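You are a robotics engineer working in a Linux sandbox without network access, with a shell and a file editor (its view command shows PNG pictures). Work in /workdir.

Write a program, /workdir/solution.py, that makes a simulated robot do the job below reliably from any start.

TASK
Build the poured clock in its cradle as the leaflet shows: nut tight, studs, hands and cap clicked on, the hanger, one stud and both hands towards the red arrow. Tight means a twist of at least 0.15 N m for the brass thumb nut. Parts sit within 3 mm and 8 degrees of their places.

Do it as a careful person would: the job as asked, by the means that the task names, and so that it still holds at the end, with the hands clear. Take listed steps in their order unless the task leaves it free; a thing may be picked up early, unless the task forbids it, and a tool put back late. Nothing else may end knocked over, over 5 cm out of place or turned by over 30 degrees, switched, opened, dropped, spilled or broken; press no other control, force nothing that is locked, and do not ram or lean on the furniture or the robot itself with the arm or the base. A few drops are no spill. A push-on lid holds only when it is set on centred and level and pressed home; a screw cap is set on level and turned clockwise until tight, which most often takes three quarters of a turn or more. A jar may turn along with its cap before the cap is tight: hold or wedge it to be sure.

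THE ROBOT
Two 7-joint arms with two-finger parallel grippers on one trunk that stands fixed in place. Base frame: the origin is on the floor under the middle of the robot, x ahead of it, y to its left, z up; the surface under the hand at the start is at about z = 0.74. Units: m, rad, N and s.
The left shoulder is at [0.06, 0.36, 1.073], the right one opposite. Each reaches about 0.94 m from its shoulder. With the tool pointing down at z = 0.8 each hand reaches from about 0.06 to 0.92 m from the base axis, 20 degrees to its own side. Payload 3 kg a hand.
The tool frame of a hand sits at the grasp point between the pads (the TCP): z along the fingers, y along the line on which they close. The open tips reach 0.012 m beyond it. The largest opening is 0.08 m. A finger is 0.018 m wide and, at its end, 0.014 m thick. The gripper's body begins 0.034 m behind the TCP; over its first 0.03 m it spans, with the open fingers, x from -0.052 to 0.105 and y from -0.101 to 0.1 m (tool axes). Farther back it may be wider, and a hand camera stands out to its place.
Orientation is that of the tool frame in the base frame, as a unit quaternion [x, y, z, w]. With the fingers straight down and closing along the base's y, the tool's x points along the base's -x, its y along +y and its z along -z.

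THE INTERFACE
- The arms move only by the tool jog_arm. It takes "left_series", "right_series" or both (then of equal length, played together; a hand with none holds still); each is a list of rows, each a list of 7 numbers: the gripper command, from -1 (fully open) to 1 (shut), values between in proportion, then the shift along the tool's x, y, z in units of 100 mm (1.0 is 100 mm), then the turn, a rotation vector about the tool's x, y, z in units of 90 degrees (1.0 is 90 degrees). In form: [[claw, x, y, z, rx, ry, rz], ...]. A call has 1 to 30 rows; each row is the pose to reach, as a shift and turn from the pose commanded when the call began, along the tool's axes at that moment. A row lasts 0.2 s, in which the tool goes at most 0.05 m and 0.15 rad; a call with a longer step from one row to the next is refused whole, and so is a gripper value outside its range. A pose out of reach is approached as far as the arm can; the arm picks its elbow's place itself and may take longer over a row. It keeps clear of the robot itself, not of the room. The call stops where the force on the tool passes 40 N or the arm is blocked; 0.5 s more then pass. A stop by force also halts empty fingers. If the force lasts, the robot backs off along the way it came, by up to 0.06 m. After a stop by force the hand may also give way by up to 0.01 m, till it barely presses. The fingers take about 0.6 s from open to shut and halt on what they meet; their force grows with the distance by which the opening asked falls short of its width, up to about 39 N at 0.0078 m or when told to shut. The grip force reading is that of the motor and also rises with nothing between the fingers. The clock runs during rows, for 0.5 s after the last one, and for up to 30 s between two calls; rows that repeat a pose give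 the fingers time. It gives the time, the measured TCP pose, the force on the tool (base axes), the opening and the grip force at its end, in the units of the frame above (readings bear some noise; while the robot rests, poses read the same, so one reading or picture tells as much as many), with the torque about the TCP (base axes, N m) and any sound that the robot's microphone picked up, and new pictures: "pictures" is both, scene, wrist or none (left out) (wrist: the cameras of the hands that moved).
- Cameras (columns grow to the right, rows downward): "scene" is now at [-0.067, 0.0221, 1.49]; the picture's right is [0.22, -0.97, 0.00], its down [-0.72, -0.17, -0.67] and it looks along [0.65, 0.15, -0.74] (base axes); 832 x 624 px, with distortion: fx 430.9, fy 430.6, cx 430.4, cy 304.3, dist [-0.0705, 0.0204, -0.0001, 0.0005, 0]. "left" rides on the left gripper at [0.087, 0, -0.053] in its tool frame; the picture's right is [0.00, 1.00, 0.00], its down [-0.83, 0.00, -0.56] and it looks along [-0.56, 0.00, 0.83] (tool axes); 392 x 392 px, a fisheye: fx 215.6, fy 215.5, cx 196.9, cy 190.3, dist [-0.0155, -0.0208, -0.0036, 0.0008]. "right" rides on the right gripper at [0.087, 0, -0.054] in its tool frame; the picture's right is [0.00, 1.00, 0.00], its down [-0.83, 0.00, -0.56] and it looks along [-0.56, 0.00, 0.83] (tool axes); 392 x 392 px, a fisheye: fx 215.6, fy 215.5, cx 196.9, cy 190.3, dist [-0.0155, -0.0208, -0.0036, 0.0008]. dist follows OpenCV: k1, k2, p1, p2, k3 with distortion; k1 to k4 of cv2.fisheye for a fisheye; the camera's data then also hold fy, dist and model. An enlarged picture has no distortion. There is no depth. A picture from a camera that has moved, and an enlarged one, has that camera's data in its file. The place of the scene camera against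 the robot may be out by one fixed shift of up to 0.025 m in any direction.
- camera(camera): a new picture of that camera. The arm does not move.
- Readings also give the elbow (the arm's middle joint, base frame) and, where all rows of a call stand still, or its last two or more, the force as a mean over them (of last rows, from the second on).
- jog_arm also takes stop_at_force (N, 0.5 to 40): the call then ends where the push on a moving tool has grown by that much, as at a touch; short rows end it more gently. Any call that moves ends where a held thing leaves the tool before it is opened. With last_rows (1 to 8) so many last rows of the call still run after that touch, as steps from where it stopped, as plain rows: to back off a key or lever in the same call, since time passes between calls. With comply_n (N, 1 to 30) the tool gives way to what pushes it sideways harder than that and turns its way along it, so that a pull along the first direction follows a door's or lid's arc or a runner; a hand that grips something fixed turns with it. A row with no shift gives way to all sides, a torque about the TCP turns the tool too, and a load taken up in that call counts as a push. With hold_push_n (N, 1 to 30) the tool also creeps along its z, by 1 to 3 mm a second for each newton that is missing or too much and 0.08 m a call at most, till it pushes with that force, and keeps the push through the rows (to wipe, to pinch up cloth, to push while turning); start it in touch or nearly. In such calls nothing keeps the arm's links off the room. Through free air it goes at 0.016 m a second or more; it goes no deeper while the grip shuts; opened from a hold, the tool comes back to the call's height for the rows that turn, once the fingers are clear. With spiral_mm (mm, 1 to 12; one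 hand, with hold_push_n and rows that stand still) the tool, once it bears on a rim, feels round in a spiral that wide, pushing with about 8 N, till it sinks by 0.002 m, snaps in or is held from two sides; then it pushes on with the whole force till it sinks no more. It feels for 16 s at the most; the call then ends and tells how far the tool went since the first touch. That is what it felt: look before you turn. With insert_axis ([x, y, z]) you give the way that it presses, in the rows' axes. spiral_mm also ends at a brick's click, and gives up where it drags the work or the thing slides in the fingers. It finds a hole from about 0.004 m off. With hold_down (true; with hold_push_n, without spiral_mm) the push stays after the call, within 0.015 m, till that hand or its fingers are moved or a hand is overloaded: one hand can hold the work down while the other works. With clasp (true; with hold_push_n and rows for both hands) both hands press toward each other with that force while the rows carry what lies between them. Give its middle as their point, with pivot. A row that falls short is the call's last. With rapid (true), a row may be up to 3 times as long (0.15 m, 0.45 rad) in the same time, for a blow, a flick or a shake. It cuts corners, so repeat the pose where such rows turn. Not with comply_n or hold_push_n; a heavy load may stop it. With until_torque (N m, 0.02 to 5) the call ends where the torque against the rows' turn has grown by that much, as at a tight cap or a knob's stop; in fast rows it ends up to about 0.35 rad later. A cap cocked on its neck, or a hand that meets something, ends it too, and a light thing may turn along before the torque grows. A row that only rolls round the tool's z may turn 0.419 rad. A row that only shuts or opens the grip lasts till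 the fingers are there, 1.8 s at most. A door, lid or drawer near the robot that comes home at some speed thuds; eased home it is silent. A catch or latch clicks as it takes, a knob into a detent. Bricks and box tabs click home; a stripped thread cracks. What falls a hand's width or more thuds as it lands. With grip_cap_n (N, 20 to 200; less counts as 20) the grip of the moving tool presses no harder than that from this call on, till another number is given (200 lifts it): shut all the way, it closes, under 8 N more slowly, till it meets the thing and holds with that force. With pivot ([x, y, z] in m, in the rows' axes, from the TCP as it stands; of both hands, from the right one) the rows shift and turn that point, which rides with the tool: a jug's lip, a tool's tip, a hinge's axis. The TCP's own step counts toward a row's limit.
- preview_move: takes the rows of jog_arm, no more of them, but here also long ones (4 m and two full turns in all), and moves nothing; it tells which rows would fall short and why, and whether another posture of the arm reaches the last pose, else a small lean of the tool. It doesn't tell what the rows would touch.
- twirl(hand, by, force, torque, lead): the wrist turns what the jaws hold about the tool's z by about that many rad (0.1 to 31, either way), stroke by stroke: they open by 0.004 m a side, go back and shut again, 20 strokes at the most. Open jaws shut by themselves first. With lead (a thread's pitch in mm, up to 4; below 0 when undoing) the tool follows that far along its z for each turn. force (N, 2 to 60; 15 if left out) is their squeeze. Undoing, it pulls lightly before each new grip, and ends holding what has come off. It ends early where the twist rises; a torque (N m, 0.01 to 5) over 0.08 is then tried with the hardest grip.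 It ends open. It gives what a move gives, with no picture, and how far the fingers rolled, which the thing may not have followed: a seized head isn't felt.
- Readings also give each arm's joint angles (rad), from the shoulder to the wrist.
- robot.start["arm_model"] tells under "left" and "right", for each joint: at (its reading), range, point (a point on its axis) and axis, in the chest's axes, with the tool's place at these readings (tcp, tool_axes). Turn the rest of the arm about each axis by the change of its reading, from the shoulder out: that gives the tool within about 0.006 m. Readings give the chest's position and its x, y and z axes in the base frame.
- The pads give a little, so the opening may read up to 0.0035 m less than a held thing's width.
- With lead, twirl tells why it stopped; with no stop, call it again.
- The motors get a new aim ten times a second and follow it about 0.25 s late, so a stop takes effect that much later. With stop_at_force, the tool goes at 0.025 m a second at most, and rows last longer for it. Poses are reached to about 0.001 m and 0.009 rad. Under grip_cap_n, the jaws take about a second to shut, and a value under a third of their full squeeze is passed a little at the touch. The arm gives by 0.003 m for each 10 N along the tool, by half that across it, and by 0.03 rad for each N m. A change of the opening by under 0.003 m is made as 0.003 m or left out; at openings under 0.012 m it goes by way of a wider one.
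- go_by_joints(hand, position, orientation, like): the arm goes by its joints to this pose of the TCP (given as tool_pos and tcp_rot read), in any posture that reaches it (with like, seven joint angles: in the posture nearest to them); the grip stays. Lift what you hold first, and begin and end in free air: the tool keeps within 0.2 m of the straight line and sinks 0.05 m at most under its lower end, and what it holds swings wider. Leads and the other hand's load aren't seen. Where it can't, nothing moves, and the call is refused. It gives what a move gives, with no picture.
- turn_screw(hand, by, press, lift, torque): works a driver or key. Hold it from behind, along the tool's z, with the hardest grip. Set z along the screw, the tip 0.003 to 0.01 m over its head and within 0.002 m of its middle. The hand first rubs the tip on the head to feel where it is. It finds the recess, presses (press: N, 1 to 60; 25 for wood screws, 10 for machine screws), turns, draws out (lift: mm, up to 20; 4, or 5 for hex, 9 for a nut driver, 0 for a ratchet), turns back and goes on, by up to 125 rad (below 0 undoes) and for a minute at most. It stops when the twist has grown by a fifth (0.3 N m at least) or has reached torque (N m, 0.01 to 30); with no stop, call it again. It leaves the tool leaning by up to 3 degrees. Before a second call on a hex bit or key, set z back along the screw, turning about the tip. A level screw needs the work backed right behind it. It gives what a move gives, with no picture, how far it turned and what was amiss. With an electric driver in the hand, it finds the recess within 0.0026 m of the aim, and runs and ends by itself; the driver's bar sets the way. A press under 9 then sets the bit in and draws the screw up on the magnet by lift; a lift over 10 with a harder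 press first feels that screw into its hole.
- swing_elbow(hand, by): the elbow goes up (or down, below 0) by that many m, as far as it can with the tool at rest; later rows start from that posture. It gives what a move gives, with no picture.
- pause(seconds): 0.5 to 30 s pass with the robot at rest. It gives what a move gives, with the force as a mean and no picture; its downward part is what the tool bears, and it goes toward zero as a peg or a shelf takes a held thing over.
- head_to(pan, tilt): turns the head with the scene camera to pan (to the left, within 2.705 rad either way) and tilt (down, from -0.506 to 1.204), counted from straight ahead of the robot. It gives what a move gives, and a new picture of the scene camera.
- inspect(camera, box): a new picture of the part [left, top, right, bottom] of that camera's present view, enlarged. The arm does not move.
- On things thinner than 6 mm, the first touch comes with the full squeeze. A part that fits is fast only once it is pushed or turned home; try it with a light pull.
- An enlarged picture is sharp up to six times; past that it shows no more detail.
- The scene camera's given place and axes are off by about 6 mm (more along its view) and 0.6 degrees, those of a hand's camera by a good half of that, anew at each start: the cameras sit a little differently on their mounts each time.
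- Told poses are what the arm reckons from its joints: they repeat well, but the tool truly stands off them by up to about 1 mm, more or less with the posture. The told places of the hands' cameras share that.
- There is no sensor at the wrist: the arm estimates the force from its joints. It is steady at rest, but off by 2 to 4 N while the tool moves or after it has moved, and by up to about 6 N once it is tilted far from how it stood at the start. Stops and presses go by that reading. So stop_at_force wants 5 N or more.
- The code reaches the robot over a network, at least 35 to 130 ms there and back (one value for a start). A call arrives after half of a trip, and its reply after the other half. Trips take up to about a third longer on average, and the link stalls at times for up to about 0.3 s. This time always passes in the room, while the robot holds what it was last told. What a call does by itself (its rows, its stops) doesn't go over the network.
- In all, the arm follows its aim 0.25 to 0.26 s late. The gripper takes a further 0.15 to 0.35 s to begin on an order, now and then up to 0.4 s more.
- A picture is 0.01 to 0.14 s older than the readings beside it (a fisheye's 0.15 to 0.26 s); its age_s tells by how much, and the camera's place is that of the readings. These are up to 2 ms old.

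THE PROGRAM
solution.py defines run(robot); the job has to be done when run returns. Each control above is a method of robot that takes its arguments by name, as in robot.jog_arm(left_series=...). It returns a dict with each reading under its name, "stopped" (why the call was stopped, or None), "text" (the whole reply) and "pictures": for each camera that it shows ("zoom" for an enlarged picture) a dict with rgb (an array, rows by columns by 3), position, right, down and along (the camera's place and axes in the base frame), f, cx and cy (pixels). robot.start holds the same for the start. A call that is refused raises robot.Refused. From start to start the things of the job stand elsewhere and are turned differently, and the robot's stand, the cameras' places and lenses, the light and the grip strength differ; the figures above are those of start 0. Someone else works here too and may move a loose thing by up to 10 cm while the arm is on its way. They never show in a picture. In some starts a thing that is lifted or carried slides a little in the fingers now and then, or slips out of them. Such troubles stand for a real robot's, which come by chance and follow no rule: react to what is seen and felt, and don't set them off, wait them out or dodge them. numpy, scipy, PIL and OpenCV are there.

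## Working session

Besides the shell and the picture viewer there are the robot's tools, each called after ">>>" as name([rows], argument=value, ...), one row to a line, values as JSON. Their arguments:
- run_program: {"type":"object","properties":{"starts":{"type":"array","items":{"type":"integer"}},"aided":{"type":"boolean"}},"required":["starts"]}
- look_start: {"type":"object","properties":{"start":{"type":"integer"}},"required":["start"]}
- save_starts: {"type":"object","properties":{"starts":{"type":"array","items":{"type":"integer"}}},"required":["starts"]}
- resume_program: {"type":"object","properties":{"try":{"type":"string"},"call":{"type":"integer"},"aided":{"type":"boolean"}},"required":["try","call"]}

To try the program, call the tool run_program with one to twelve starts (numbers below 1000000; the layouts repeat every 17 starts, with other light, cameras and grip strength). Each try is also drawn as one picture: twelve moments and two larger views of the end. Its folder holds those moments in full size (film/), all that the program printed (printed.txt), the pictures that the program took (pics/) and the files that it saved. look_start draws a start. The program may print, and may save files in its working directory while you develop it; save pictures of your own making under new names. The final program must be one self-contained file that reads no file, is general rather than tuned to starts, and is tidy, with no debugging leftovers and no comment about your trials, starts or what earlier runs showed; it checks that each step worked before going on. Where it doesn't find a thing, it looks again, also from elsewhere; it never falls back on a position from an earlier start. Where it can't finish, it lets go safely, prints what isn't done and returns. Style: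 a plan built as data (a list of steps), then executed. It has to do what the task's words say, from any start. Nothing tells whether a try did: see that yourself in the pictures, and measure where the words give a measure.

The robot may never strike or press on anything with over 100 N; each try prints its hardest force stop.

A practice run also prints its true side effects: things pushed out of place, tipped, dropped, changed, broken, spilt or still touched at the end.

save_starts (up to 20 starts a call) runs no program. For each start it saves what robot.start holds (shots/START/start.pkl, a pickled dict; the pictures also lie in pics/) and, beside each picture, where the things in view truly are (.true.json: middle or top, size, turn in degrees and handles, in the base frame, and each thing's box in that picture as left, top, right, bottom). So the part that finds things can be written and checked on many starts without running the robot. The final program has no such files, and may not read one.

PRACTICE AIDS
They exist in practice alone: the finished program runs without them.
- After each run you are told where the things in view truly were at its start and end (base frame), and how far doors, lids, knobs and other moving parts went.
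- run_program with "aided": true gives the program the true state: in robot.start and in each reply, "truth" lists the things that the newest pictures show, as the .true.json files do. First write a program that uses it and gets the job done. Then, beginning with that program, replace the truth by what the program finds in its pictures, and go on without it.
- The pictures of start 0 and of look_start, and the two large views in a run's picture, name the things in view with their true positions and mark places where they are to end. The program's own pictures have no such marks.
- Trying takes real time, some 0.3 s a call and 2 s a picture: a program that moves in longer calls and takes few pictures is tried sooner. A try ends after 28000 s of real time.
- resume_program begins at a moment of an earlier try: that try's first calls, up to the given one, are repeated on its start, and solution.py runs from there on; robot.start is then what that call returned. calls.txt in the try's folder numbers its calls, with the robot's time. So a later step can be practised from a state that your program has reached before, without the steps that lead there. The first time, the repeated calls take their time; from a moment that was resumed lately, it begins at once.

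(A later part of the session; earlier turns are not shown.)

>>> run_program(starts=[324,325,326,327,328,329,330,331,332,333,334,335])

```text
start 324: the program ran to its end; ended at 1072 s after 451 calls; force stops 0; side effects: none; picture: runs/098_start324/film.png
truly, at the start (base frame, m): clock cradle middle [0.645, 0.154, 0.763], turned -64.0 degrees; black clock movement middle [0.381, 0.333, 0.764], turned 19.0 degrees; poured clock face middle [0.728, 0.45, 0.782], turned -90.0 degrees; brass thumb nut middle [0.571, -0.244, 0.753], turned 12.0 degrees; brass hour stud middle [0.72, -0.219, 0.756], turned -16.0 degrees; brass hour stud middle [0.697, -0.051, 0.756], turned 0.0 degrees; brass hour stud middle [0.616, -0.249, 0.756], turned 145.0 degrees; brass hour stud middle [0.74, -0.299, 0.746], turned 28.0 degrees; short yellow hand middle [0.634, -0.082, 0.759], turned -92.0 degrees; long white hand middle [0.641, -0.142, 0.759], turned -92.0 degrees; red centre cap middle [0.842, -0.233, 0.744], turned 88.0 degrees; clock hand board middle [0.669, -0.148, 0.749], turned -92.0 degrees; clock face board middle [0.678, 0.45, 0.759], turned -90.0 degrees
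truly, at the end (base frame, m): clock cradle middle [0.646, 0.154, 0.763], turned -64.0 degrees; black clock movement middle [0.641, 0.152, 0.794], turned -63.0 degrees; poured clock face middle [0.633, 0.148, 0.789], turned -63.0 degrees; brass thumb nut middle [0.633, 0.148, 0.796], turned 21.0 degrees; brass hour stud middle [0.601, 0.211, 0.794], turned 11.0 degrees; brass hour stud middle [0.666, 0.084, 0.794], turned -3.0 degrees; brass hour stud middle [0.696, 0.18, 0.794], turned 173.0 degrees; brass hour stud middle [0.57, 0.115, 0.794], turned -152.0 degrees; short yellow hand middle [0.649, 0.156, 0.805], turned -64.0 degrees; long white hand middle [0.657, 0.16, 0.811], turned -64.0 degrees; red centre cap middle [0.633, 0.148, 0.818], turned 115.0 degrees; clock face board middle [0.678, 0.45, 0.759], turned -90.0 degrees
The clock is built.

start 325: the program ran to its end; ended at 1116 s after 482 calls; force stops 0; side effects: none; picture: runs/098_start325/film.png
truly, at the start (base frame, m): clock cradle middle [0.724, 0.07, 0.763], turned -105.0 degrees; black clock movement middle [0.605, 0.279, 0.773], turned 65.0 degrees; poured clock face middle [0.76, 0.345, 0.782], turned -85.0 degrees; brass thumb nut middle [0.632, -0.375, 0.75], turned -14.0 degrees; brass hour stud middle [0.741, -0.201, 0.756], turned 4.0 degrees; brass hour stud middle [0.803, -0.28, 0.756], turned -124.0 degrees; short yellow hand middle [0.675, -0.188, 0.759], turned -86.0 degrees; long white hand middle [0.689, -0.248, 0.759], turned -86.0 degrees; red centre cap middle [0.806, -0.34, 0.753], turned -164.0 degrees; clock face board middle [0.71, 0.341, 0.759], turned -85.0 degrees; clock hand board middle [0.718, -0.25, 0.749], turned -86.0 degrees
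truly, at the end (base frame, m): clock cradle middle [0.724, 0.071, 0.763], turned -105.0 degrees; black clock movement middle [0.719, 0.073, 0.794], turned -105.0 degrees; poured clock face middle [0.711, 0.075, 0.789], turned -105.0 degrees; brass thumb nut middle [0.711, 0.075, 0.796], turned 76.0 degrees; brass hour stud middle [0.779, 0.057, 0.794], turned 19.0 degrees; brass hour stud middle [0.693, 0.006, 0.794], turned -144.0 degrees; brass hour stud middle [0.729, 0.144, 0.794], turned -71.0 degrees; brass hour stud middle [0.642, 0.093, 0.794], turned -13.0 degrees; short yellow hand middle [0.728, 0.07, 0.805], turned -106.0 degrees; long white hand middle [0.737, 0.068, 0.811], turned -106.0 degrees; red centre cap middle [0.711, 0.075, 0.818], turned -135.0 degrees
The clock is built.

start 326: the program ran to its end; ended at 1032 s after 463 calls; force stops 0; side effects: none; picture: runs/098_start326/film.png
truly, at the start (base frame, m): clock cradle middle [0.678, 0.0, 0.763], turned -90.0 degrees; black clock movement middle [0.503, 0.188, 0.769], turned 115.0 degrees; poured clock face middle [0.728, 0.3, 0.782], turned -90.0 degrees; brass thumb nut middle [0.567, -0.256, 0.753], turned 158.0 degrees; brass hour stud middle [0.761, -0.281, 0.756], turned -11.0 degrees; brass hour stud middle [0.815, -0.264, 0.756], turned -17.0 degrees; brass hour stud middle [0.695, -0.299, 0.756], turned 93.0 degrees; brass hour stud middle [0.683, -0.198, 0.756], turned -173.0 degrees; short yellow hand middle [0.633, -0.233, 0.759], turned -98.0 degrees; long white hand middle [0.634, -0.294, 0.759], turned -98.0 degrees; red centre cap middle [0.735, -0.32, 0.753], turned -162.0 degrees; clock face board middle [0.678, 0.3, 0.759], turned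 -90.0 degrees; clock hand board middle [0.662, -0.303, 0.749], turned -98.0 degrees
truly, at the end (base frame, m): clock cradle middle [0.678, 0.0, 0.763], turned -90.0 degrees; black clock movement middle [0.673, 0.001, 0.794], turned -89.0 degrees; poured clock face middle [0.663, 0.001, 0.789], turned -91.0 degrees; brass thumb nut middle [0.664, 0.0, 0.796], turned 158.0 degrees; brass hour stud middle [0.662, -0.07, 0.794], turned 134.0 degrees; brass hour stud middle [0.592, 0.002, 0.794], turned 13.0 degrees; brass hour stud middle [0.665, 0.072, 0.794], turned 124.0 degrees; brass hour stud middle [0.734, 0.0, 0.794], turned -162.0 degrees; short yellow hand middle [0.682, 0.0, 0.805], turned -91.0 degrees; long white hand middle [0.691, 0.0, 0.811], turned -91.0 degrees; red centre cap middle [0.664, 0.0, 0.818], turned -132.0 degrees
third stud clicked in: the stud is not where it was seen
The clock is built.

start 327: the program ran to its end; ended at 1050 s after 317 calls; force stops 0; side effects: none; picture: runs/098_start327/film.png
truly, at the start (base frame, m): clock cradle middle [0.694, 0.037, 0.763], turned 104.0 degrees; black clock movement middle [0.513, 0.298, 0.773], turned 48.0 degrees; poured clock face middle [0.676, 0.332, 0.782], turned -97.0 degrees; brass thumb nut middle [0.397, -0.166, 0.744], turned -25.0 degrees; brass hour stud middle [0.739, -0.278, 0.756], turned 111.0 degrees; brass hour stud middle [0.671, -0.357, 0.756], turned -138.0 degrees; brass hour stud middle [0.824, -0.305, 0.756], turned 127.0 degrees; brass hour stud middle [0.711, -0.239, 0.756], turned 102.0 degrees; short yellow hand middle [0.64, -0.185, 0.759], turned -90.0 degrees; long white hand middle [0.649, -0.245, 0.759], turned -90.0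 degrees; red centre cap middle [0.686, -0.169, 0.753], turned -86.0 degrees; clock face board middle [0.626, 0.337, 0.759], turned -97.0 degrees; clock hand board middle [0.678, -0.25, 0.749], turned -90.0 degrees; clock leaflet middle [0.947, 0.043, 0.873], turned -90.0 degrees
truly, at the end (base frame, m): clock cradle middle [0.695, 0.036, 0.763], turned 104.0 degrees; black clock movement middle [0.7, 0.037, 0.794], turned 104.0 degrees; poured clock face middle [0.709, 0.038, 0.789], turned -77.0 degrees; brass thumb nut middle [0.709, 0.039, 0.796], turned -19.0 degrees; brass hour stud middle [0.739, -0.278, 0.756], turned 111.0 degrees; brass hour stud middle [0.671, -0.357, 0.756], turned -138.0 degrees; brass hour stud middle [0.824, -0.305, 0.756], turned 127.0 degrees; brass hour stud middle [0.711, -0.239, 0.756], turned 102.0 degrees; short yellow hand middle [0.64, -0.185, 0.759], turned -90.0 degrees; long white hand middle [0.649, -0.245, 0.759], turned -90.0 degrees; red centre cap middle [0.686, -0.169, 0.753], turned -86.0 degrees; clock face board middle [0.626, 0.337, 0.759], turned -97.0 degrees
nut tight, a stud hole to the arrow: the nut has slipped out of the fingers
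nut tight, a stud hole to the arrow: the nut does not take the thread this way up
nut tight, a stud hole to the arrow: the nut has slipped out of the fingers
nut tight, a stud hole to the arrow: the nut is not where it was seen
nut tight, a stud hole to the arrow: the nut is not where it was seen
nut tight, a stud hole to the arrow: the nut is not where it was seen
nut tight, a stud hole to the arrow: the nut is not where it was seen
nut tight, a stud hole to the arrow: the nut is not where it was seen
nut tight, a stud hole to the arrow: the nut is not where it was seen
nut tight, a stud hole to the arrow: the nut is not where it was seen
Not done: nut tight, a stud hole to the arrow; first stud clicked in; second stud clicked in; third stud clicked in; fourth stud clicked in; yellow hand clicked on, to the arrow; white hand clicked on, to the arrow; cap clicked on

start 328: the program ran to its end; ended at 1040 s after 484 calls; force stops 1, the hardest at 40 N; side effects: none; picture: runs/098_start328/film.png
truly, at the start (base frame, m): clock cradle middle [0.747, 0.002, 0.763], turned 0.0 degrees; black clock movement middle [0.568, 0.279, 0.772], turned -101.0 degrees; poured clock face middle [0.774, 0.276, 0.782], turned -89.0 degrees; brass thumb nut middle [0.564, -0.25, 0.749], turned 13.0 degrees; brass hour stud middle [0.8, -0.332, 0.756], turned -164.0 degrees; brass hour stud middle [0.782, -0.253, 0.756], turned 176.0 degrees; brass hour stud middle [0.666, -0.212, 0.756], turned -35.0 degrees; brass hour stud middle [0.791, -0.406, 0.756], turned -45.0 degrees; short yellow hand middle [0.686, -0.243, 0.759], turned -92.0 degrees; long white hand middle [0.693, -0.303, 0.759], turned -92.0 degrees; red centre cap middle [0.826, -0.176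, 0.744], turned -116.0 degrees; clock hand board middle [0.721, -0.309, 0.749], turned -92.0 degrees; clock face board middle [0.724, 0.274, 0.759], turned -89.0 degrees
truly, at the end (base frame, m): clock cradle middle [0.748, 0.002, 0.763], turned 0.0 degrees; black clock movement middle [0.748, -0.003, 0.794], turned 0.0 degrees; poured clock face middle [0.749, -0.012, 0.789], turned -90.0 degrees; brass thumb nut middle [0.748, -0.012, 0.796], turned 55.0 degrees; brass hour stud middle [0.748, 0.059, 0.794], turned -132.0 degrees; brass hour stud middle [0.749, -0.083, 0.794], turned 177.0 degrees; brass hour stud middle [0.82, -0.011, 0.794], turned -73.0 degrees; brass hour stud middle [0.678, -0.012, 0.794], turned -13.0 degrees; short yellow hand middle [0.748, 0.006, 0.805], turned 0.0 degrees; long white hand middle [0.748, 0.015, 0.811], turned 0.0 degrees; red centre cap middle [0.748, -0.012, 0.818], turned -133.0 degrees
The clock is built.

start 329: the program ran to its end; ended at 1168 s after 525 calls; force stops 1, the hardest at 43 N; side effects: none; picture: runs/098_start329/film.png
truly, at the start (base frame, m): clock cradle middle [0.686, -0.07, 0.763], turned 90.0 degrees; black clock movement middle [0.539, 0.274, 0.773], turned 166.0 degrees; poured clock face middle [0.7, 0.333, 0.782], turned -100.0 degrees; brass thumb nut middle [0.395, -0.247, 0.744], turned -66.0 degrees; brass hour stud middle [0.842, -0.361, 0.746], turned 92.0 degrees; brass hour stud middle [0.738, -0.201, 0.756], turned -161.0 degrees; brass hour stud middle [0.752, -0.285, 0.756], turned 69.0 degrees; brass hour stud middle [0.785, -0.42, 0.747], turned -42.0 degrees; short yellow hand middle [0.64, -0.235, 0.759], turned -90.0 degrees; long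 white hand middle [0.649, -0.295, 0.759], turned -90.0 degrees; red centre cap middle [0.724, -0.281, 0.753], turned -14.0 degrees; clock face board middle [0.651, 0.342, 0.759], turned -100.0 degrees
truly, at the end (base frame, m): clock cradle middle [0.686, -0.07, 0.763], turned 90.0 degrees; black clock movement middle [0.693, -0.069, 0.794], turned 90.0 degrees; poured clock face middle [0.702, -0.07, 0.789], turned -90.0 degrees; brass thumb nut middle [0.702, -0.069, 0.796], turned -72.0 degrees; brass hour stud middle [0.631, -0.069, 0.794], turned -151.0 degrees; brass hour stud middle [0.773, -0.07, 0.794], turned 152.0 degrees; brass hour stud middle [0.701, -0.141, 0.794], turned 86.0 degrees; brass hour stud middle [0.702, 0.001, 0.794], turned -102.0 degrees; short yellow hand middle [0.684, -0.069, 0.805], turned 89.0 degrees; long white hand middle [0.675, -0.069, 0.81], turned 90.0 degrees; red centre cap middle [0.702, -0.069, 0.818], turned 16.0 degrees; clock face board middle [0.651, 0.343, 0.759], turned -100.0 degrees
movement into the nest, hanger to the arrow: the movement has slipped out of the fingers
The clock is built.

start 330: the program ran to its end; ended at 1052 s after 463 calls; force stops 0; side effects: none; picture: runs/098_start330/film.png
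truly, at the start (base frame, m): clock cradle middle [0.641, 0.084, 0.763], turned -114.0 degrees; black clock movement middle [0.35, 0.274, 0.764], turned 46.0 degrees; poured clock face middle [0.728, 0.35, 0.782], turned -90.0 degrees; brass thumb nut middle [0.545, -0.333, 0.753], turned 19.0 degrees; brass hour stud middle [0.719, -0.199, 0.756], turned 24.0 degrees; brass hour stud middle [0.757, -0.334, 0.756], turned 119.0 degrees; brass hour stud middle [0.645, -0.15, 0.756], turned -38.0 degrees; brass hour stud middle [0.788, -0.351, 0.756], turned 89.0 degrees; short yellow hand middle [0.637, -0.178, 0.759], turned -92.0 degrees; long white hand middle [0.645, -0.239, 0.759], turned -92.0 degrees; red centre cap middle [0.634, -0.287, 0.753], turned 179.0 degrees; clock hand board middle [0.673, -0.244, 0.749], turned -92.0 degrees; clock face board middle [0.678, 0.35, 0.759], turned -90.0 degrees
truly, at the end (base frame, m): clock cradle middle [0.641, 0.083, 0.763], turned -114.0 degrees; black clock movement middle [0.637, 0.086, 0.794], turned -114.0 degrees; poured clock face middle [0.629, 0.089, 0.789], turned -115.0 degrees; brass thumb nut middle [0.629, 0.089, 0.796], turned 36.0 degrees; brass hour stud middle [0.659, 0.153, 0.794], turned 51.0 degrees; brass hour stud middle [0.6, 0.024, 0.794], turned 150.0 degrees; brass hour stud middle [0.694, 0.059, 0.794], turned -75.0 degrees; brass hour stud middle [0.565, 0.118, 0.794], turned 37.0 degrees; short yellow hand middle [0.645, 0.082, 0.805], turned -114.0 degrees; long white hand middle [0.653, 0.078, 0.811], turned -114.0 degrees; red centre cap middle [0.629, 0.089, 0.818], turned -145.0 degrees
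The clock is built.

start 331: the program ran to its end; ended at 1333 s after 587 calls; force stops 0; side effects: none; picture: runs/098_start331/film.png
truly, at the start (base frame, m): clock cradle middle [0.756, 0.108, 0.763], turned -14.0 degrees; black clock movement middle [0.503, 0.332, 0.768], turned 131.0 degrees; poured clock face middle [0.745, 0.414, 0.782], turned -96.0 degrees; brass thumb nut middle [0.592, -0.136, 0.753], turned -121.0 degrees; brass hour stud middle [0.701, -0.089, 0.756], turned -61.0 degrees; brass hour stud middle [0.781, -0.284, 0.756], turned 47.0 degrees; short yellow hand middle [0.681, -0.124, 0.759], turned -89.0 degrees; long white hand middle [0.691, -0.184, 0.759], turned -89.0 degrees; red centre cap middle [0.752, -0.148, 0.753], turned 152.0 degrees; clock hand board middle [0.72, -0.189, 0.749], turned -89.0 degrees
truly, at the end (base frame, m): clock cradle middle [0.755, 0.107, 0.763], turned -14.0 degrees; black clock movement middle [0.755, 0.101, 0.794], turned -14.0 degrees; poured clock face middle [0.752, 0.093, 0.789], turned -106.0 degrees; brass thumb nut middle [0.752, 0.093, 0.796], turned -133.0 degrees; brass hour stud middle [0.82, 0.073, 0.794], turned -1.0 degrees; brass hour stud middle [0.732, 0.025, 0.794], turned -111.0 degrees; brass hour stud middle [0.772, 0.161, 0.794], turned 62.0 degrees; brass hour stud middle [0.684, 0.113, 0.794], turned -164.0 degrees; short yellow hand middle [0.757, 0.11, 0.805], turned -13.0 degrees; long white hand middle [0.759, 0.119, 0.811], turned -14.0 degrees; red centre cap middle [0.752, 0.093, 0.818], turned 168.0 degrees
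movement into the nest, hanger to the arrow: the movement has slipped out of the fingers
nut tight, a stud hole to the arrow: the nut is not where it was seen
third stud clicked in: the stud is not where it was seen
The clock is built.

start 332: the program ran to its end; ended at 1130 s after 511 calls; force stops 0; side effects: none; picture: runs/098_start332/film.png
truly, at the start (base frame, m): clock cradle middle [0.697, -0.054, 0.763], turned 77.0 degrees; black clock movement middle [0.53, 0.182, 0.773], turned 7.0 degrees; poured clock face middle [0.728, 0.262, 0.782], turned -89.0 degrees; brass thumb nut middle [0.527, -0.252, 0.753], turned -3.0 degrees; brass hour stud middle [0.692, -0.357, 0.756], turned -123.0 degrees; brass hour stud middle [0.738, -0.37, 0.756], turned 172.0 degrees; brass hour stud middle [0.754, -0.221, 0.746], turned -38.0 degrees; brass hour stud middle [0.684, -0.323, 0.756], turned 32.0 degrees; short yellow hand middle [0.627, -0.297, 0.759], turned -93.0 degrees; long white hand middle [0.633, -0.357, 0.759], turned -93.0 degrees; red centre cap middle [0.745, -0.337, 0.753], turned -70.0 degrees; clock face board middle [0.678, 0.261, 0.759], turned -89.0 degrees; clock hand board middle [0.661, -0.364, 0.749], turned -93.0 degrees; clock leaflet middle [0.95, -0.053, 0.873], turned -89.0 degrees
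truly, at the end (base frame, m): clock cradle middle [0.698, -0.054, 0.763], turned 77.0 degrees; black clock movement middle [0.704, -0.055, 0.794], turned 77.0 degrees; poured clock face middle [0.713, -0.057, 0.789], turned -104.0 degrees; brass thumb nut middle [0.713, -0.057, 0.796], turned -6.0 degrees; brass hour stud middle [0.696, -0.126, 0.794], turned -48.0 degrees; brass hour stud middle [0.645, -0.039, 0.794], turned 167.0 degrees; brass hour stud middle [0.731, 0.012, 0.794], turned 93.0 degrees; brass hour stud middle [0.782, -0.075, 0.794], turned 90.0 degrees; short yellow hand middle [0.696, -0.053, 0.805], turned 76.0 degrees; long white hand middle [0.687, -0.051, 0.811], turned 76.0 degrees; red centre cap middle [0.713, -0.057, 0.818], turned -39.0 degrees; clock hand board middle [0.661, -0.364, 0.749], turned -93.0 degrees
The clock is built.

start 333: the program ran to its end; ended at 1168 s after 544 calls; force stops 1, the hardest at 41 N; side effects: none; picture: runs/098_start333/film.png
truly, at the start (base frame, m): clock cradle middle [0.638, 0.122, 0.763], turned -5.0 degrees; black clock movement middle [0.562, 0.411, 0.77], turned 97.0 degrees; poured clock face middle [0.781, 0.493, 0.782], turned -91.0 degrees; brass thumb nut middle [0.529, -0.141, 0.753], turned -79.0 degrees; brass hour stud middle [0.62, -0.19, 0.756], turned -174.0 degrees; brass hour stud middle [0.7, -0.062, 0.756], turned -64.0 degrees; brass hour stud middle [0.745, -0.128, 0.756], turned 147.0 degrees; short yellow hand middle [0.64, -0.085, 0.759], turned -90.0 degrees; long white hand middle [0.649, -0.145, 0.759], turned -90.0 degrees; red centre cap middle [0.712, -0.209, 0.753], turned -26.0 degrees; clock hand board middle [0.678, -0.15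, 0.749], turned -90.0 degrees; clock face board middle [0.731, 0.494, 0.759], turned -91.0 degrees
truly, at the end (base frame, m): clock cradle middle [0.639, 0.122, 0.763], turned -5.0 degrees; black clock movement middle [0.639, 0.117, 0.794], turned -5.0 degrees; poured clock face middle [0.639, 0.109, 0.789], turned -95.0 degrees; brass thumb nut middle [0.638, 0.108, 0.796], turned -74.0 degrees; brass hour stud middle [0.71, 0.102, 0.794], turned -151.0 degrees; brass hour stud middle [0.645, 0.179, 0.794], turned -53.0 degrees; brass hour stud middle [0.633, 0.038, 0.794], turned 173.0 degrees; brass hour stud middle [0.568, 0.115, 0.794], turned -99.0 degrees; short yellow hand middle [0.64, 0.126, 0.805], turned -5.0 degrees; long white hand middle [0.641, 0.135, 0.811], turned -7.0 degrees; red centre cap middle [0.638, 0.108, 0.818], turned -3.0 degrees
movement into the nest, hanger to the arrow: the movement is not where it was seen
The clock is built.

start 334: the program ran to its end; ended at 1043 s after 470 calls; force stops 0; side effects: none; picture: runs/098_start334/film.png
truly, at the start (base frame, m): clock cradle middle [0.649, 0.102, 0.763], turned -85.0 degrees; black clock movement middle [0.545, 0.289, 0.773], turned -170.0 degrees; poured clock face middle [0.709, 0.389, 0.782], turned -84.0 degrees; brass thumb nut middle [0.524, -0.13, 0.749], turned 75.0 degrees; brass hour stud middle [0.71, -0.155, 0.756], turned 13.0 degrees; brass hour stud middle [0.822, -0.264, 0.756], turned -55.0 degrees; brass hour stud middle [0.679, -0.396, 0.746], turned -4.0 degrees; brass hour stud middle [0.705, -0.298, 0.756], turned -17.0 degrees; short yellow hand middle [0.64, -0.185, 0.759], turned -90.0 degrees; long white hand middle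 [0.649, -0.245, 0.759], turned -90.0 degrees; red centre cap middle [0.787, -0.351, 0.753], turned 172.0 degrees; clock hand board middle [0.678, -0.25, 0.749], turned -90.0 degrees; clock face board middle [0.659, 0.384, 0.759], turned -84.0 degrees
truly, at the end (base frame, m): clock cradle middle [0.649, 0.102, 0.763], turned -85.0 degrees; black clock movement middle [0.644, 0.102, 0.794], turned -85.0 degrees; poured clock face middle [0.636, 0.102, 0.789], turned -85.0 degrees; brass thumb nut middle [0.635, 0.101, 0.796], turned 94.0 degrees; brass hour stud middle [0.706, 0.108, 0.794], turned 30.0 degrees; brass hour stud middle [0.565, 0.096, 0.794], turned -8.0 degrees; brass hour stud middle [0.63, 0.173, 0.794], turned -131.0 degrees; brass hour stud middle [0.641, 0.031, 0.794], turned 16.0 degrees; short yellow hand middle [0.653, 0.103, 0.805], turned -86.0 degrees; long white hand middle [0.662, 0.103, 0.811], turned -85.0 degrees; red centre cap middle [0.635, 0.101, 0.818], turned 133.0 degrees; clock face board middle [0.659, 0.384, 0.759], turned -84.0 degrees
The clock is built.

start 335: the program ran to its end; ended at 1069 s after 465 calls; force stops 0; side effects: none; picture: runs/098_start335/film.png
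truly, at the start (base frame, m): clock cradle middle [0.728, 0.0, 0.763], turned -90.0 degrees; black clock movement middle [0.472, 0.232, 0.768], turned 122.0 degrees; poured clock face middle [0.727, 0.294, 0.782], turned -102.0 degrees; brass thumb nut middle [0.548, -0.191, 0.744], turned -34.0 degrees; brass hour stud middle [0.786, -0.294, 0.756], turned -70.0 degrees; brass hour stud middle [0.799, -0.254, 0.756], turned 16.0 degrees; brass hour stud middle [0.791, -0.182, 0.747], turned -144.0 degrees; short yellow hand middle [0.69, -0.235, 0.759], turned -90.0 degrees; long white hand middle [0.699, -0.295, 0.759], turned -90.0 degrees; red centre cap middle [0.796, -0.214, 0.753], turned -63.0 degrees; clock hand board middle [0.728, -0.3, 0.749], turned -90.0 degrees
truly, at the end (base frame, m): clock cradle middle [0.728, 0.001, 0.763], turned -90.0 degrees; black clock movement middle [0.723, 0.001, 0.794], turned -90.0 degrees; poured clock face middle [0.713, 0.002, 0.789], turned -89.0 degrees; brass thumb nut middle [0.714, 0.001, 0.796], turned -48.0 degrees; brass hour stud middle [0.712, 0.073, 0.794], turned -39.0 degrees; brass hour stud middle [0.714, -0.069, 0.794], turned -14.0 degrees; brass hour stud middle [0.642, 0.001, 0.794], turned -170.0 degrees; brass hour stud middle [0.784, 0.003, 0.794], turned 164.0 degrees; short yellow hand middle [0.732, 0.001, 0.805], turned -90.0 degrees; long white hand middle [0.741, 0.001, 0.811], turned -90.0 degrees; red centre cap middle [0.714, 0.001, 0.818], turned -47.0 degrees
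The clock is built.
```

```bash
cd /workdir; ls runs/098_start327; grep -n "twirl" runs/098_start327/calls.txt | awk '{print $1,$2}' | tr '\n' ';'; echo; sed -n 95,215p runs/098_start327/calls.txt | awk '{printf "%s:%s:%s ", $1,int($2),substr($4,1,3)}'; echo; cat dev/pm
```

```text
calls.txt
film
film.png
pics
printed.txt
solution.py
135:135 317.5;137:137 348.1;139:139 379.6;141:141 410.4;168:168 480.6;170:170 511.4;172:172 542.4;174:174 573.3;176:176 604.7;178:178 635.6;180:180 666.6;182:182 697.3;184:184 728.1;186:186 758.8;198:198 785.3;
95:204:jog 96:206:jog 97:210:jog 98:211:jog 99:213:jog 100:219:jog 101:221:jog 102:221:ins 103:221:ins 104:223:jog 105:231:jog 106:233:jog 107:233:ins 108:235:jog 109:235:ins 110:237:jog 111:237:ins 112:240:jog 113:240:ins 114:247:jog 115:249:jog 116:250:jog 117:257:jog 118:259:jog 119:259:ins 120:263:jog 121:263:ins 122:265:jog 123:266:jog 124:268:jog 125:269:jog 126:270:jog 127:275:jog 128:275:ins 129:279:jog 130:279:ins 131:280:jog 132:284:jog 133:285:jog 134:287:jog 135:317:twi 136:318:jog 137:348:twi 138:349:jog 139:379:twi 140:380:jog 141:410:twi 142:412:jog 143:413:jog 144:414:jog 145:418:jog 146:418:ins 147:420:jog 148:420:ins 149:421:jog 150:425:jog 151:426:jog 152:428:jog 153:431:jog 154:432:jog 155:433:jog 156:436:jog 157:436:ins 158:438:jog 159:438:ins 160:440:jog 161:440:ins 162:442:jog 163:442:ins 164:443:jog 165:447:jog 166:448:jog 167:450:jog 168:480:twi 169:481:jog 170:511:twi 171:512:jog 172:542:twi 173:543:jog 174:573:twi 175:574:jog 176:604:twi 177:605:jog 178:635:twi 179:636:jog 180:666:twi 181:667:jog 182:697:twi 183:698:jog 184:728:twi 185:729:jog 186:758:twi 187:760:jog 188:761:jog 189:762:jog 190:766:jog 191:766:ins 192:768:jog 193:768:ins 194:769:jog 195:773:jog 196:774:jog 197:776:jog 198:785:twi 199:786:jog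 200:788:jog 201:790:jog 202:791:jog 203:795:jog 204:800:jog 205:802:go_ 206:802:ins 207:802:ins 208:810:jog 209:812:jog 210:812:ins 211:814:jog 212:815:ins 213:817:jog 214:819:jog 215:819:ins 
#!/usr/bin/env python3
# pm RUN cols size call1 call2 ...   montage of the zoom pics taken at these calls
import sys,cv2,numpy as np,glob
run,cols,size=sys.argv[1],int(sys.argv[2]),int(sys.argv[3]); ims=[]
calls=[int(l.split()[0]) for l in open(f'/workdir/runs/{run}/calls.txt') if 'inspect' in l]
fs=sorted(glob.glob(f'/workdir/runs/{run}/pics/*_zoom.png'),key=lambda f:int(f.split('/')[-1].split('_')[0]))
print(len(calls),len(fs))
for n in sys.argv[4:]:
    f=fs[calls.index(int(n))]
    im=cv2.imread(f); k=size/max(im.shape[:2]); im=cv2.resize(im,None,fx=k,fy=k,interpolation=cv2.INTER_CUBIC)
    c=np.zeros((size,size,3),np.uint8); c[:im.shape[0],:im.shape[1]]=im[:size,:size]; cv2.putText(c,str(n),(3,18),0,0.6,(255,0,255),2); ims.append(c)
while len(ims)%cols: ims.append(ims[0]*0)
cv2.imwrite('/tmp/m.png',np.vstack([np.hstack(ims[i:i+cols]) for i in range(0,len(ims),cols)]))
```

View /workdir/runs/098_start327/film.png

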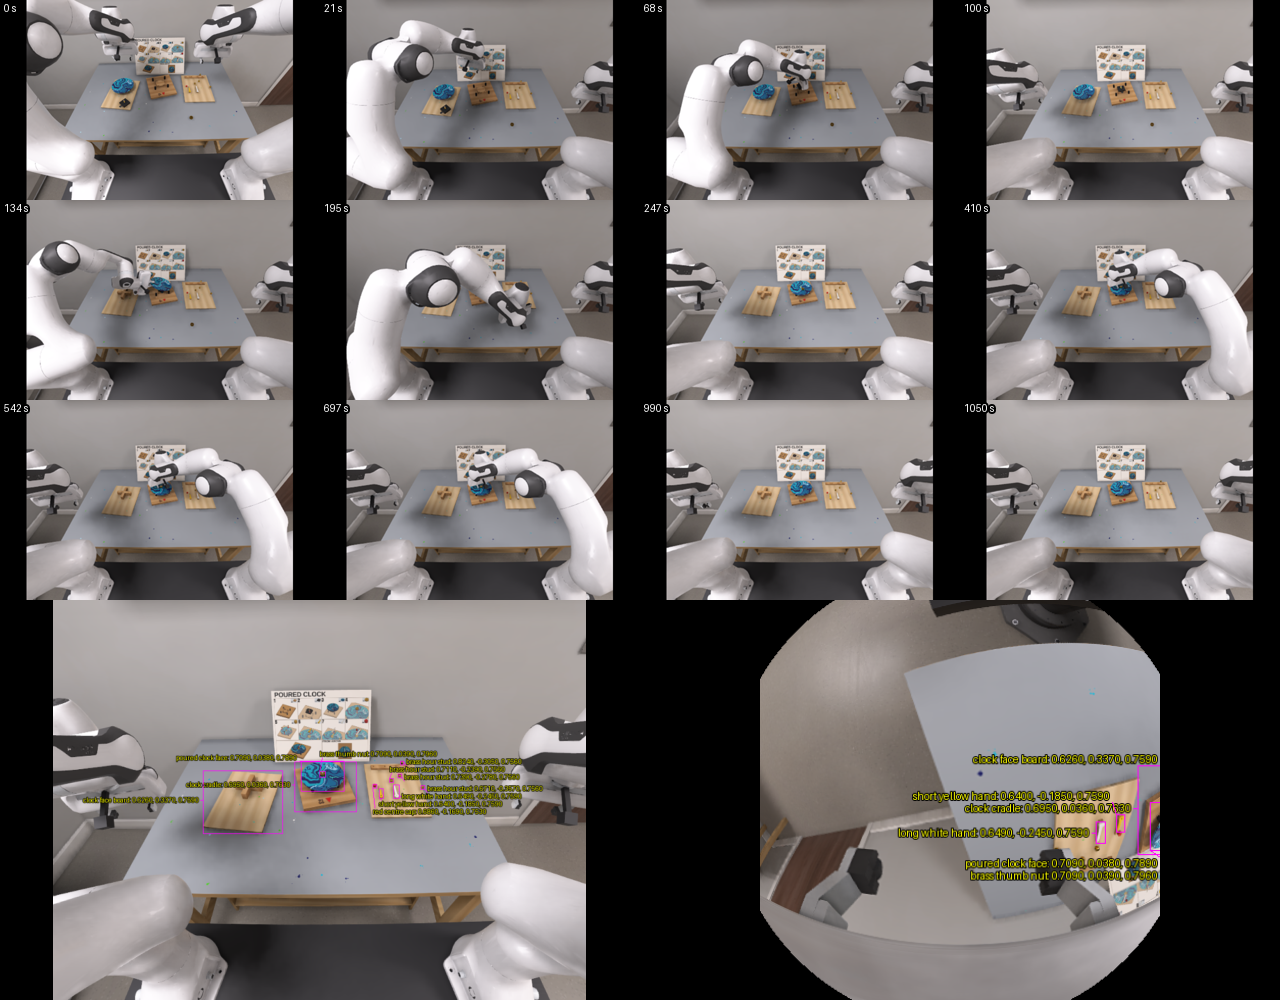

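```bash
cd /workdir; ls; wc -l solution.py; diff <(cat src/*.py) solution.py | head -20; ls dev; ls runs | tail -15
```

```text
dev
pics
runs
shots
solution.py
src
start0
2006 solution.py
backup
cal.py
core.py
data.py
drops
e1.py
e10.py
e11.py
e12.py
e13.py
e2.py
e3.py
e4.py
e5.py
e6.py
e7.py
e8.py
e9.py
ed.py
face_ok.py
hook.py
hook0.py
kin.py
lg
lib.py
lib0.py
mk
mont.py
ob
pm
sv
t1.py
t10.py
t11.py
t12.py
t13.py
t14.py
t15.py
t16.py
t17.py
t18.py
t2.py
t20.py
t21.py
t22.py
t23.py
t24.py
t25.py
t26.py
t27.py
t28.py
t29.py
t29b.py
t3.py
t30.py
t31.py
t32.py
t33.py
t34.py
t35.py
t36.py
t37.py
t38.py
t39.py
t4.py
t40.py
t41.py
t42.py
t43.py
t44.py
t45.py
t46.py
t47.py
t48.py
t49.py
t5.py
t50.py
t53.py
t54.py
t55.py
t56.py
t57.py
t58.py
t59.py
t6.py
t60.py
t61.py
t62.py
t63.py
t7.py
t8.py
t9.py
vis.py
x_drop.py
x_flip.py
x_mdrop.py
x_press.py
x_press2.py
x_turn.py
xp
095_start444
096_start444
097_start444
098_start324
098_start325
098_start326
098_start327
098_start328
098_start329
098_start330
098_start331
098_start332
098_start333
098_start334
098_start335
```

```bash
cd /workdir; cat runs/098_start327/printed.txt | head -60; grep -n "def " src/g_job.py; sed -n 120,215p runs/098_start327/calls.txt | cut -c1-220
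```

```text
nut tight, a stud hole to the arrow: the nut has slipped out of the fingers
nut tight, a stud hole to the arrow: the nut does not take the thread this way up
nut tight, a stud hole to the arrow: the nut has slipped out of the fingers
nut tight, a stud hole to the arrow: the nut is not where it was seen
nut tight, a stud hole to the arrow: the nut is not where it was seen
nut tight, a stud hole to the arrow: the nut is not where it was seen
nut tight, a stud hole to the arrow: the nut is not where it was seen
nut tight, a stud hole to the arrow: the nut is not where it was seen
nut tight, a stud hole to the arrow: the nut is not where it was seen
nut tight, a stud hole to the arrow: the nut is not where it was seen
Not done: nut tight, a stud hole to the arrow; first stud clicked in; second stud clicked in; third stud clicked in; fourth stud clicked in; yellow hand clicked on, to the arrow; white hand clicked on, to the arrow; cap clicked on
23:    def __init__(self, kind, height, proud, lead, miss, landmark, radius=0.0, hour=0):
30:def near_misses(twists=(0,)):
36:def nearly(part, rests):
42:def on_edge(part, rests, tilt):
49:def rim_grasp(arm, contact, heading, slope, opening):
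56:def lever_path(arm, underside, heading):
60:    def at(lift, slope, opening):
71:def pinch(arm):
76:def laying_path(arm, start, underside):
92:    def __init__(self, robot):
102:    def get_ready(self):
109:    def park(self, keep=None):
114:    def has(self, kind):
117:    def target(self, seat):
122:    def survey_bench(self):
135:    def is_where_it_was(self, kind, seen):
140:    def measure_clock(self, kind, seen):
156:    def loose(self, survey, kind):
168:    def map_bench(self, without=None):
185:    def stations(self, arm, point, height):
200:    def nearest_arm(self, point):
203:    def examine(self, points, margin, arm=None):
214:    def measure(self, kind, rough, doubt, arm=None):
227:    def search_bench(self, kind):
240:    def failures_at(self, pose):
243:    def forget(self, pose):
246:    def find(self, kind):
261:    def sight(self, arm, hover, shape, estimate, opening=None):
284:    def spot(self, arm, shape, estimate):
297:    def check_load(self, arm):
301:    def see_load(self, arm, view):
317:    def check_cradle(self, arm):
324:    def read_skew(self, arm):
335:    def locate_nut(self, arm=None):
344:    def look_into(self, seat, arm=None):
351:    def is_seated(self, seat, pose, target):
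356:    def glance(self, arm, seat, target):
374:    def __init__(self, robot):
382:    def free_spot(self):
391:    def stopovers(self, part):
399:    def detours(self, part, start, goals):
413:    def rests(self, seat):
416:    def grounded(self, part, pose):
425:    def take(self, seats, found):
432:            def first_route(choices, leans=ALL_LEANS):
453:    def shift_clear(self, kind, found, start):
468:    def drag(self, kind, found, start, body):
477:    def close_on(self, arm, kind, found, start, tool, opening):
490:    def pick(self, kind, found, start, route):
502:    def lift(self, arm, start):
514:    def let_go(self, arm):
520:    def put_down(self, arm, goal):
533:    def insert(self, arm, seats):
570:    def seat_part(self, *seats):
590:    def is_passable(self, arm, path):
595:    def lift_face(self, arm, face):
617:    def release_over(self, arm, support):
627:    def hold_face(self, arm, release):
641:    def lay_face(self, arm, release, support):
657:    def set_aside(self, arm):
673:    def recover(self, for_good=False):
689:    def carry_out(self, step):
705:    def finish(self):
714:    def fit_movement(self, seat):
725:    def draw_cradle_in(self):
744:    def fit_face(self, seat):
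764:    def align_face(self, arm):
781:    def screw(self, arm, torques, way=1):
808:    def fit_nut(self, seat):
827:    def pressing_poses(self, seat, target):
839:    def press(self, arm, touch, stride):
855:    def click_on(self, *seats):
884:def shaft_above(height):
908:def run(robot):
120 263.9 s jog_arm
121 263.9 s inspect
122 265.1 s jog_arm
123 266.1 s jog_arm
124 268.1 s jog_arm
125 269.2 s jog_arm
126 270.6 s jog_arm
127 275.2 s jog_arm
128 275.3 s inspect
129 279.4 s jog_arm
130 279.4 s inspect
131 280.7 s jog_arm
132 284.7 s jog_arm
133 285.8 s jog_arm
134 287.2 s jog_arm
135 317.5 s twirl
136 318.5 s jog_arm
137 348.1 s twirl
138 349.5 s jog_arm
139 379.6 s twirl
140 380.8 s jog_arm
141 410.4 s twirl
142 412.1 s jog_arm
143 413.5 s jog_arm
144 414.5 s jog_arm
145 418.2 s jog_arm
146 418.3 s inspect
147 420.3 s jog_arm
148 420.4 s inspect
149 421.2 s jog_arm
150 425.1 s jog_arm
151 426.3 s jog_arm
152 428.2 s jog_arm
153 431.2 s jog_arm
154 432.6 s jog_arm
155 433.5 s jog_arm
156 436.7 s jog_arm
157 436.8 s inspect
158 438.7 s jog_arm
159 438.8 s inspect
160 440.8 s jog_arm
161 440.9 s inspect
162 442.9 s jog_arm
163 442.9 s inspect
164 443.8 s jog_arm
165 447.5 s jog_arm
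166 448.5 s jog_arm
167 450.5 s jog_arm
168 480.6 s twirl
169 481.6 s jog_arm
170 511.4 s twirl
171 512.5 s jog_arm
172 542.4 s twirl
173 543.8 s jog_arm
174 573.3 s twirl
175 574.4 s jog_arm
176 604.7 s twirl
177 605.9 s jog_arm
178 635.6 s twirl
179 636.8 s jog_arm
180 666.6 s twirl
181 667.5 s jog_arm
182 697.3 s twirl
183 698.3 s jog_arm
184 728.1 s twirl
185 729.0 s jog_arm
186 758.8 s twirl
187 760.6 s jog_arm
188 761.9 s jog_arm
189 762.9 s jog_arm
190 766.7 s jog_arm
191 766.7 s inspect
192 768.7 s jog_arm
193 768.8 s inspect
194 769.6 s jog_arm
195 773.4 s jog_arm
196 774.4 s jog_arm
197 776.3 s jog_arm
198 785.3 s twirl
199 786.9 s jog_arm
200 788.2 s jog_arm
201 790.2 s jog_arm
202 791.6 s jog_arm
203 795.2 s jog_arm
204 800.7 s jog_arm
205 802.4 s go_by_joints
206 802.5 s inspect
207 802.5 s inspect
208 810.1 s jog_arm
209 812.4 s jog_arm
210 812.5 s inspect
211 814.9 s jog_arm
212 815.0 s inspect
213 817.0 s jog_arm
214 819.8 s jog_arm
215 819.9 s inspect
```

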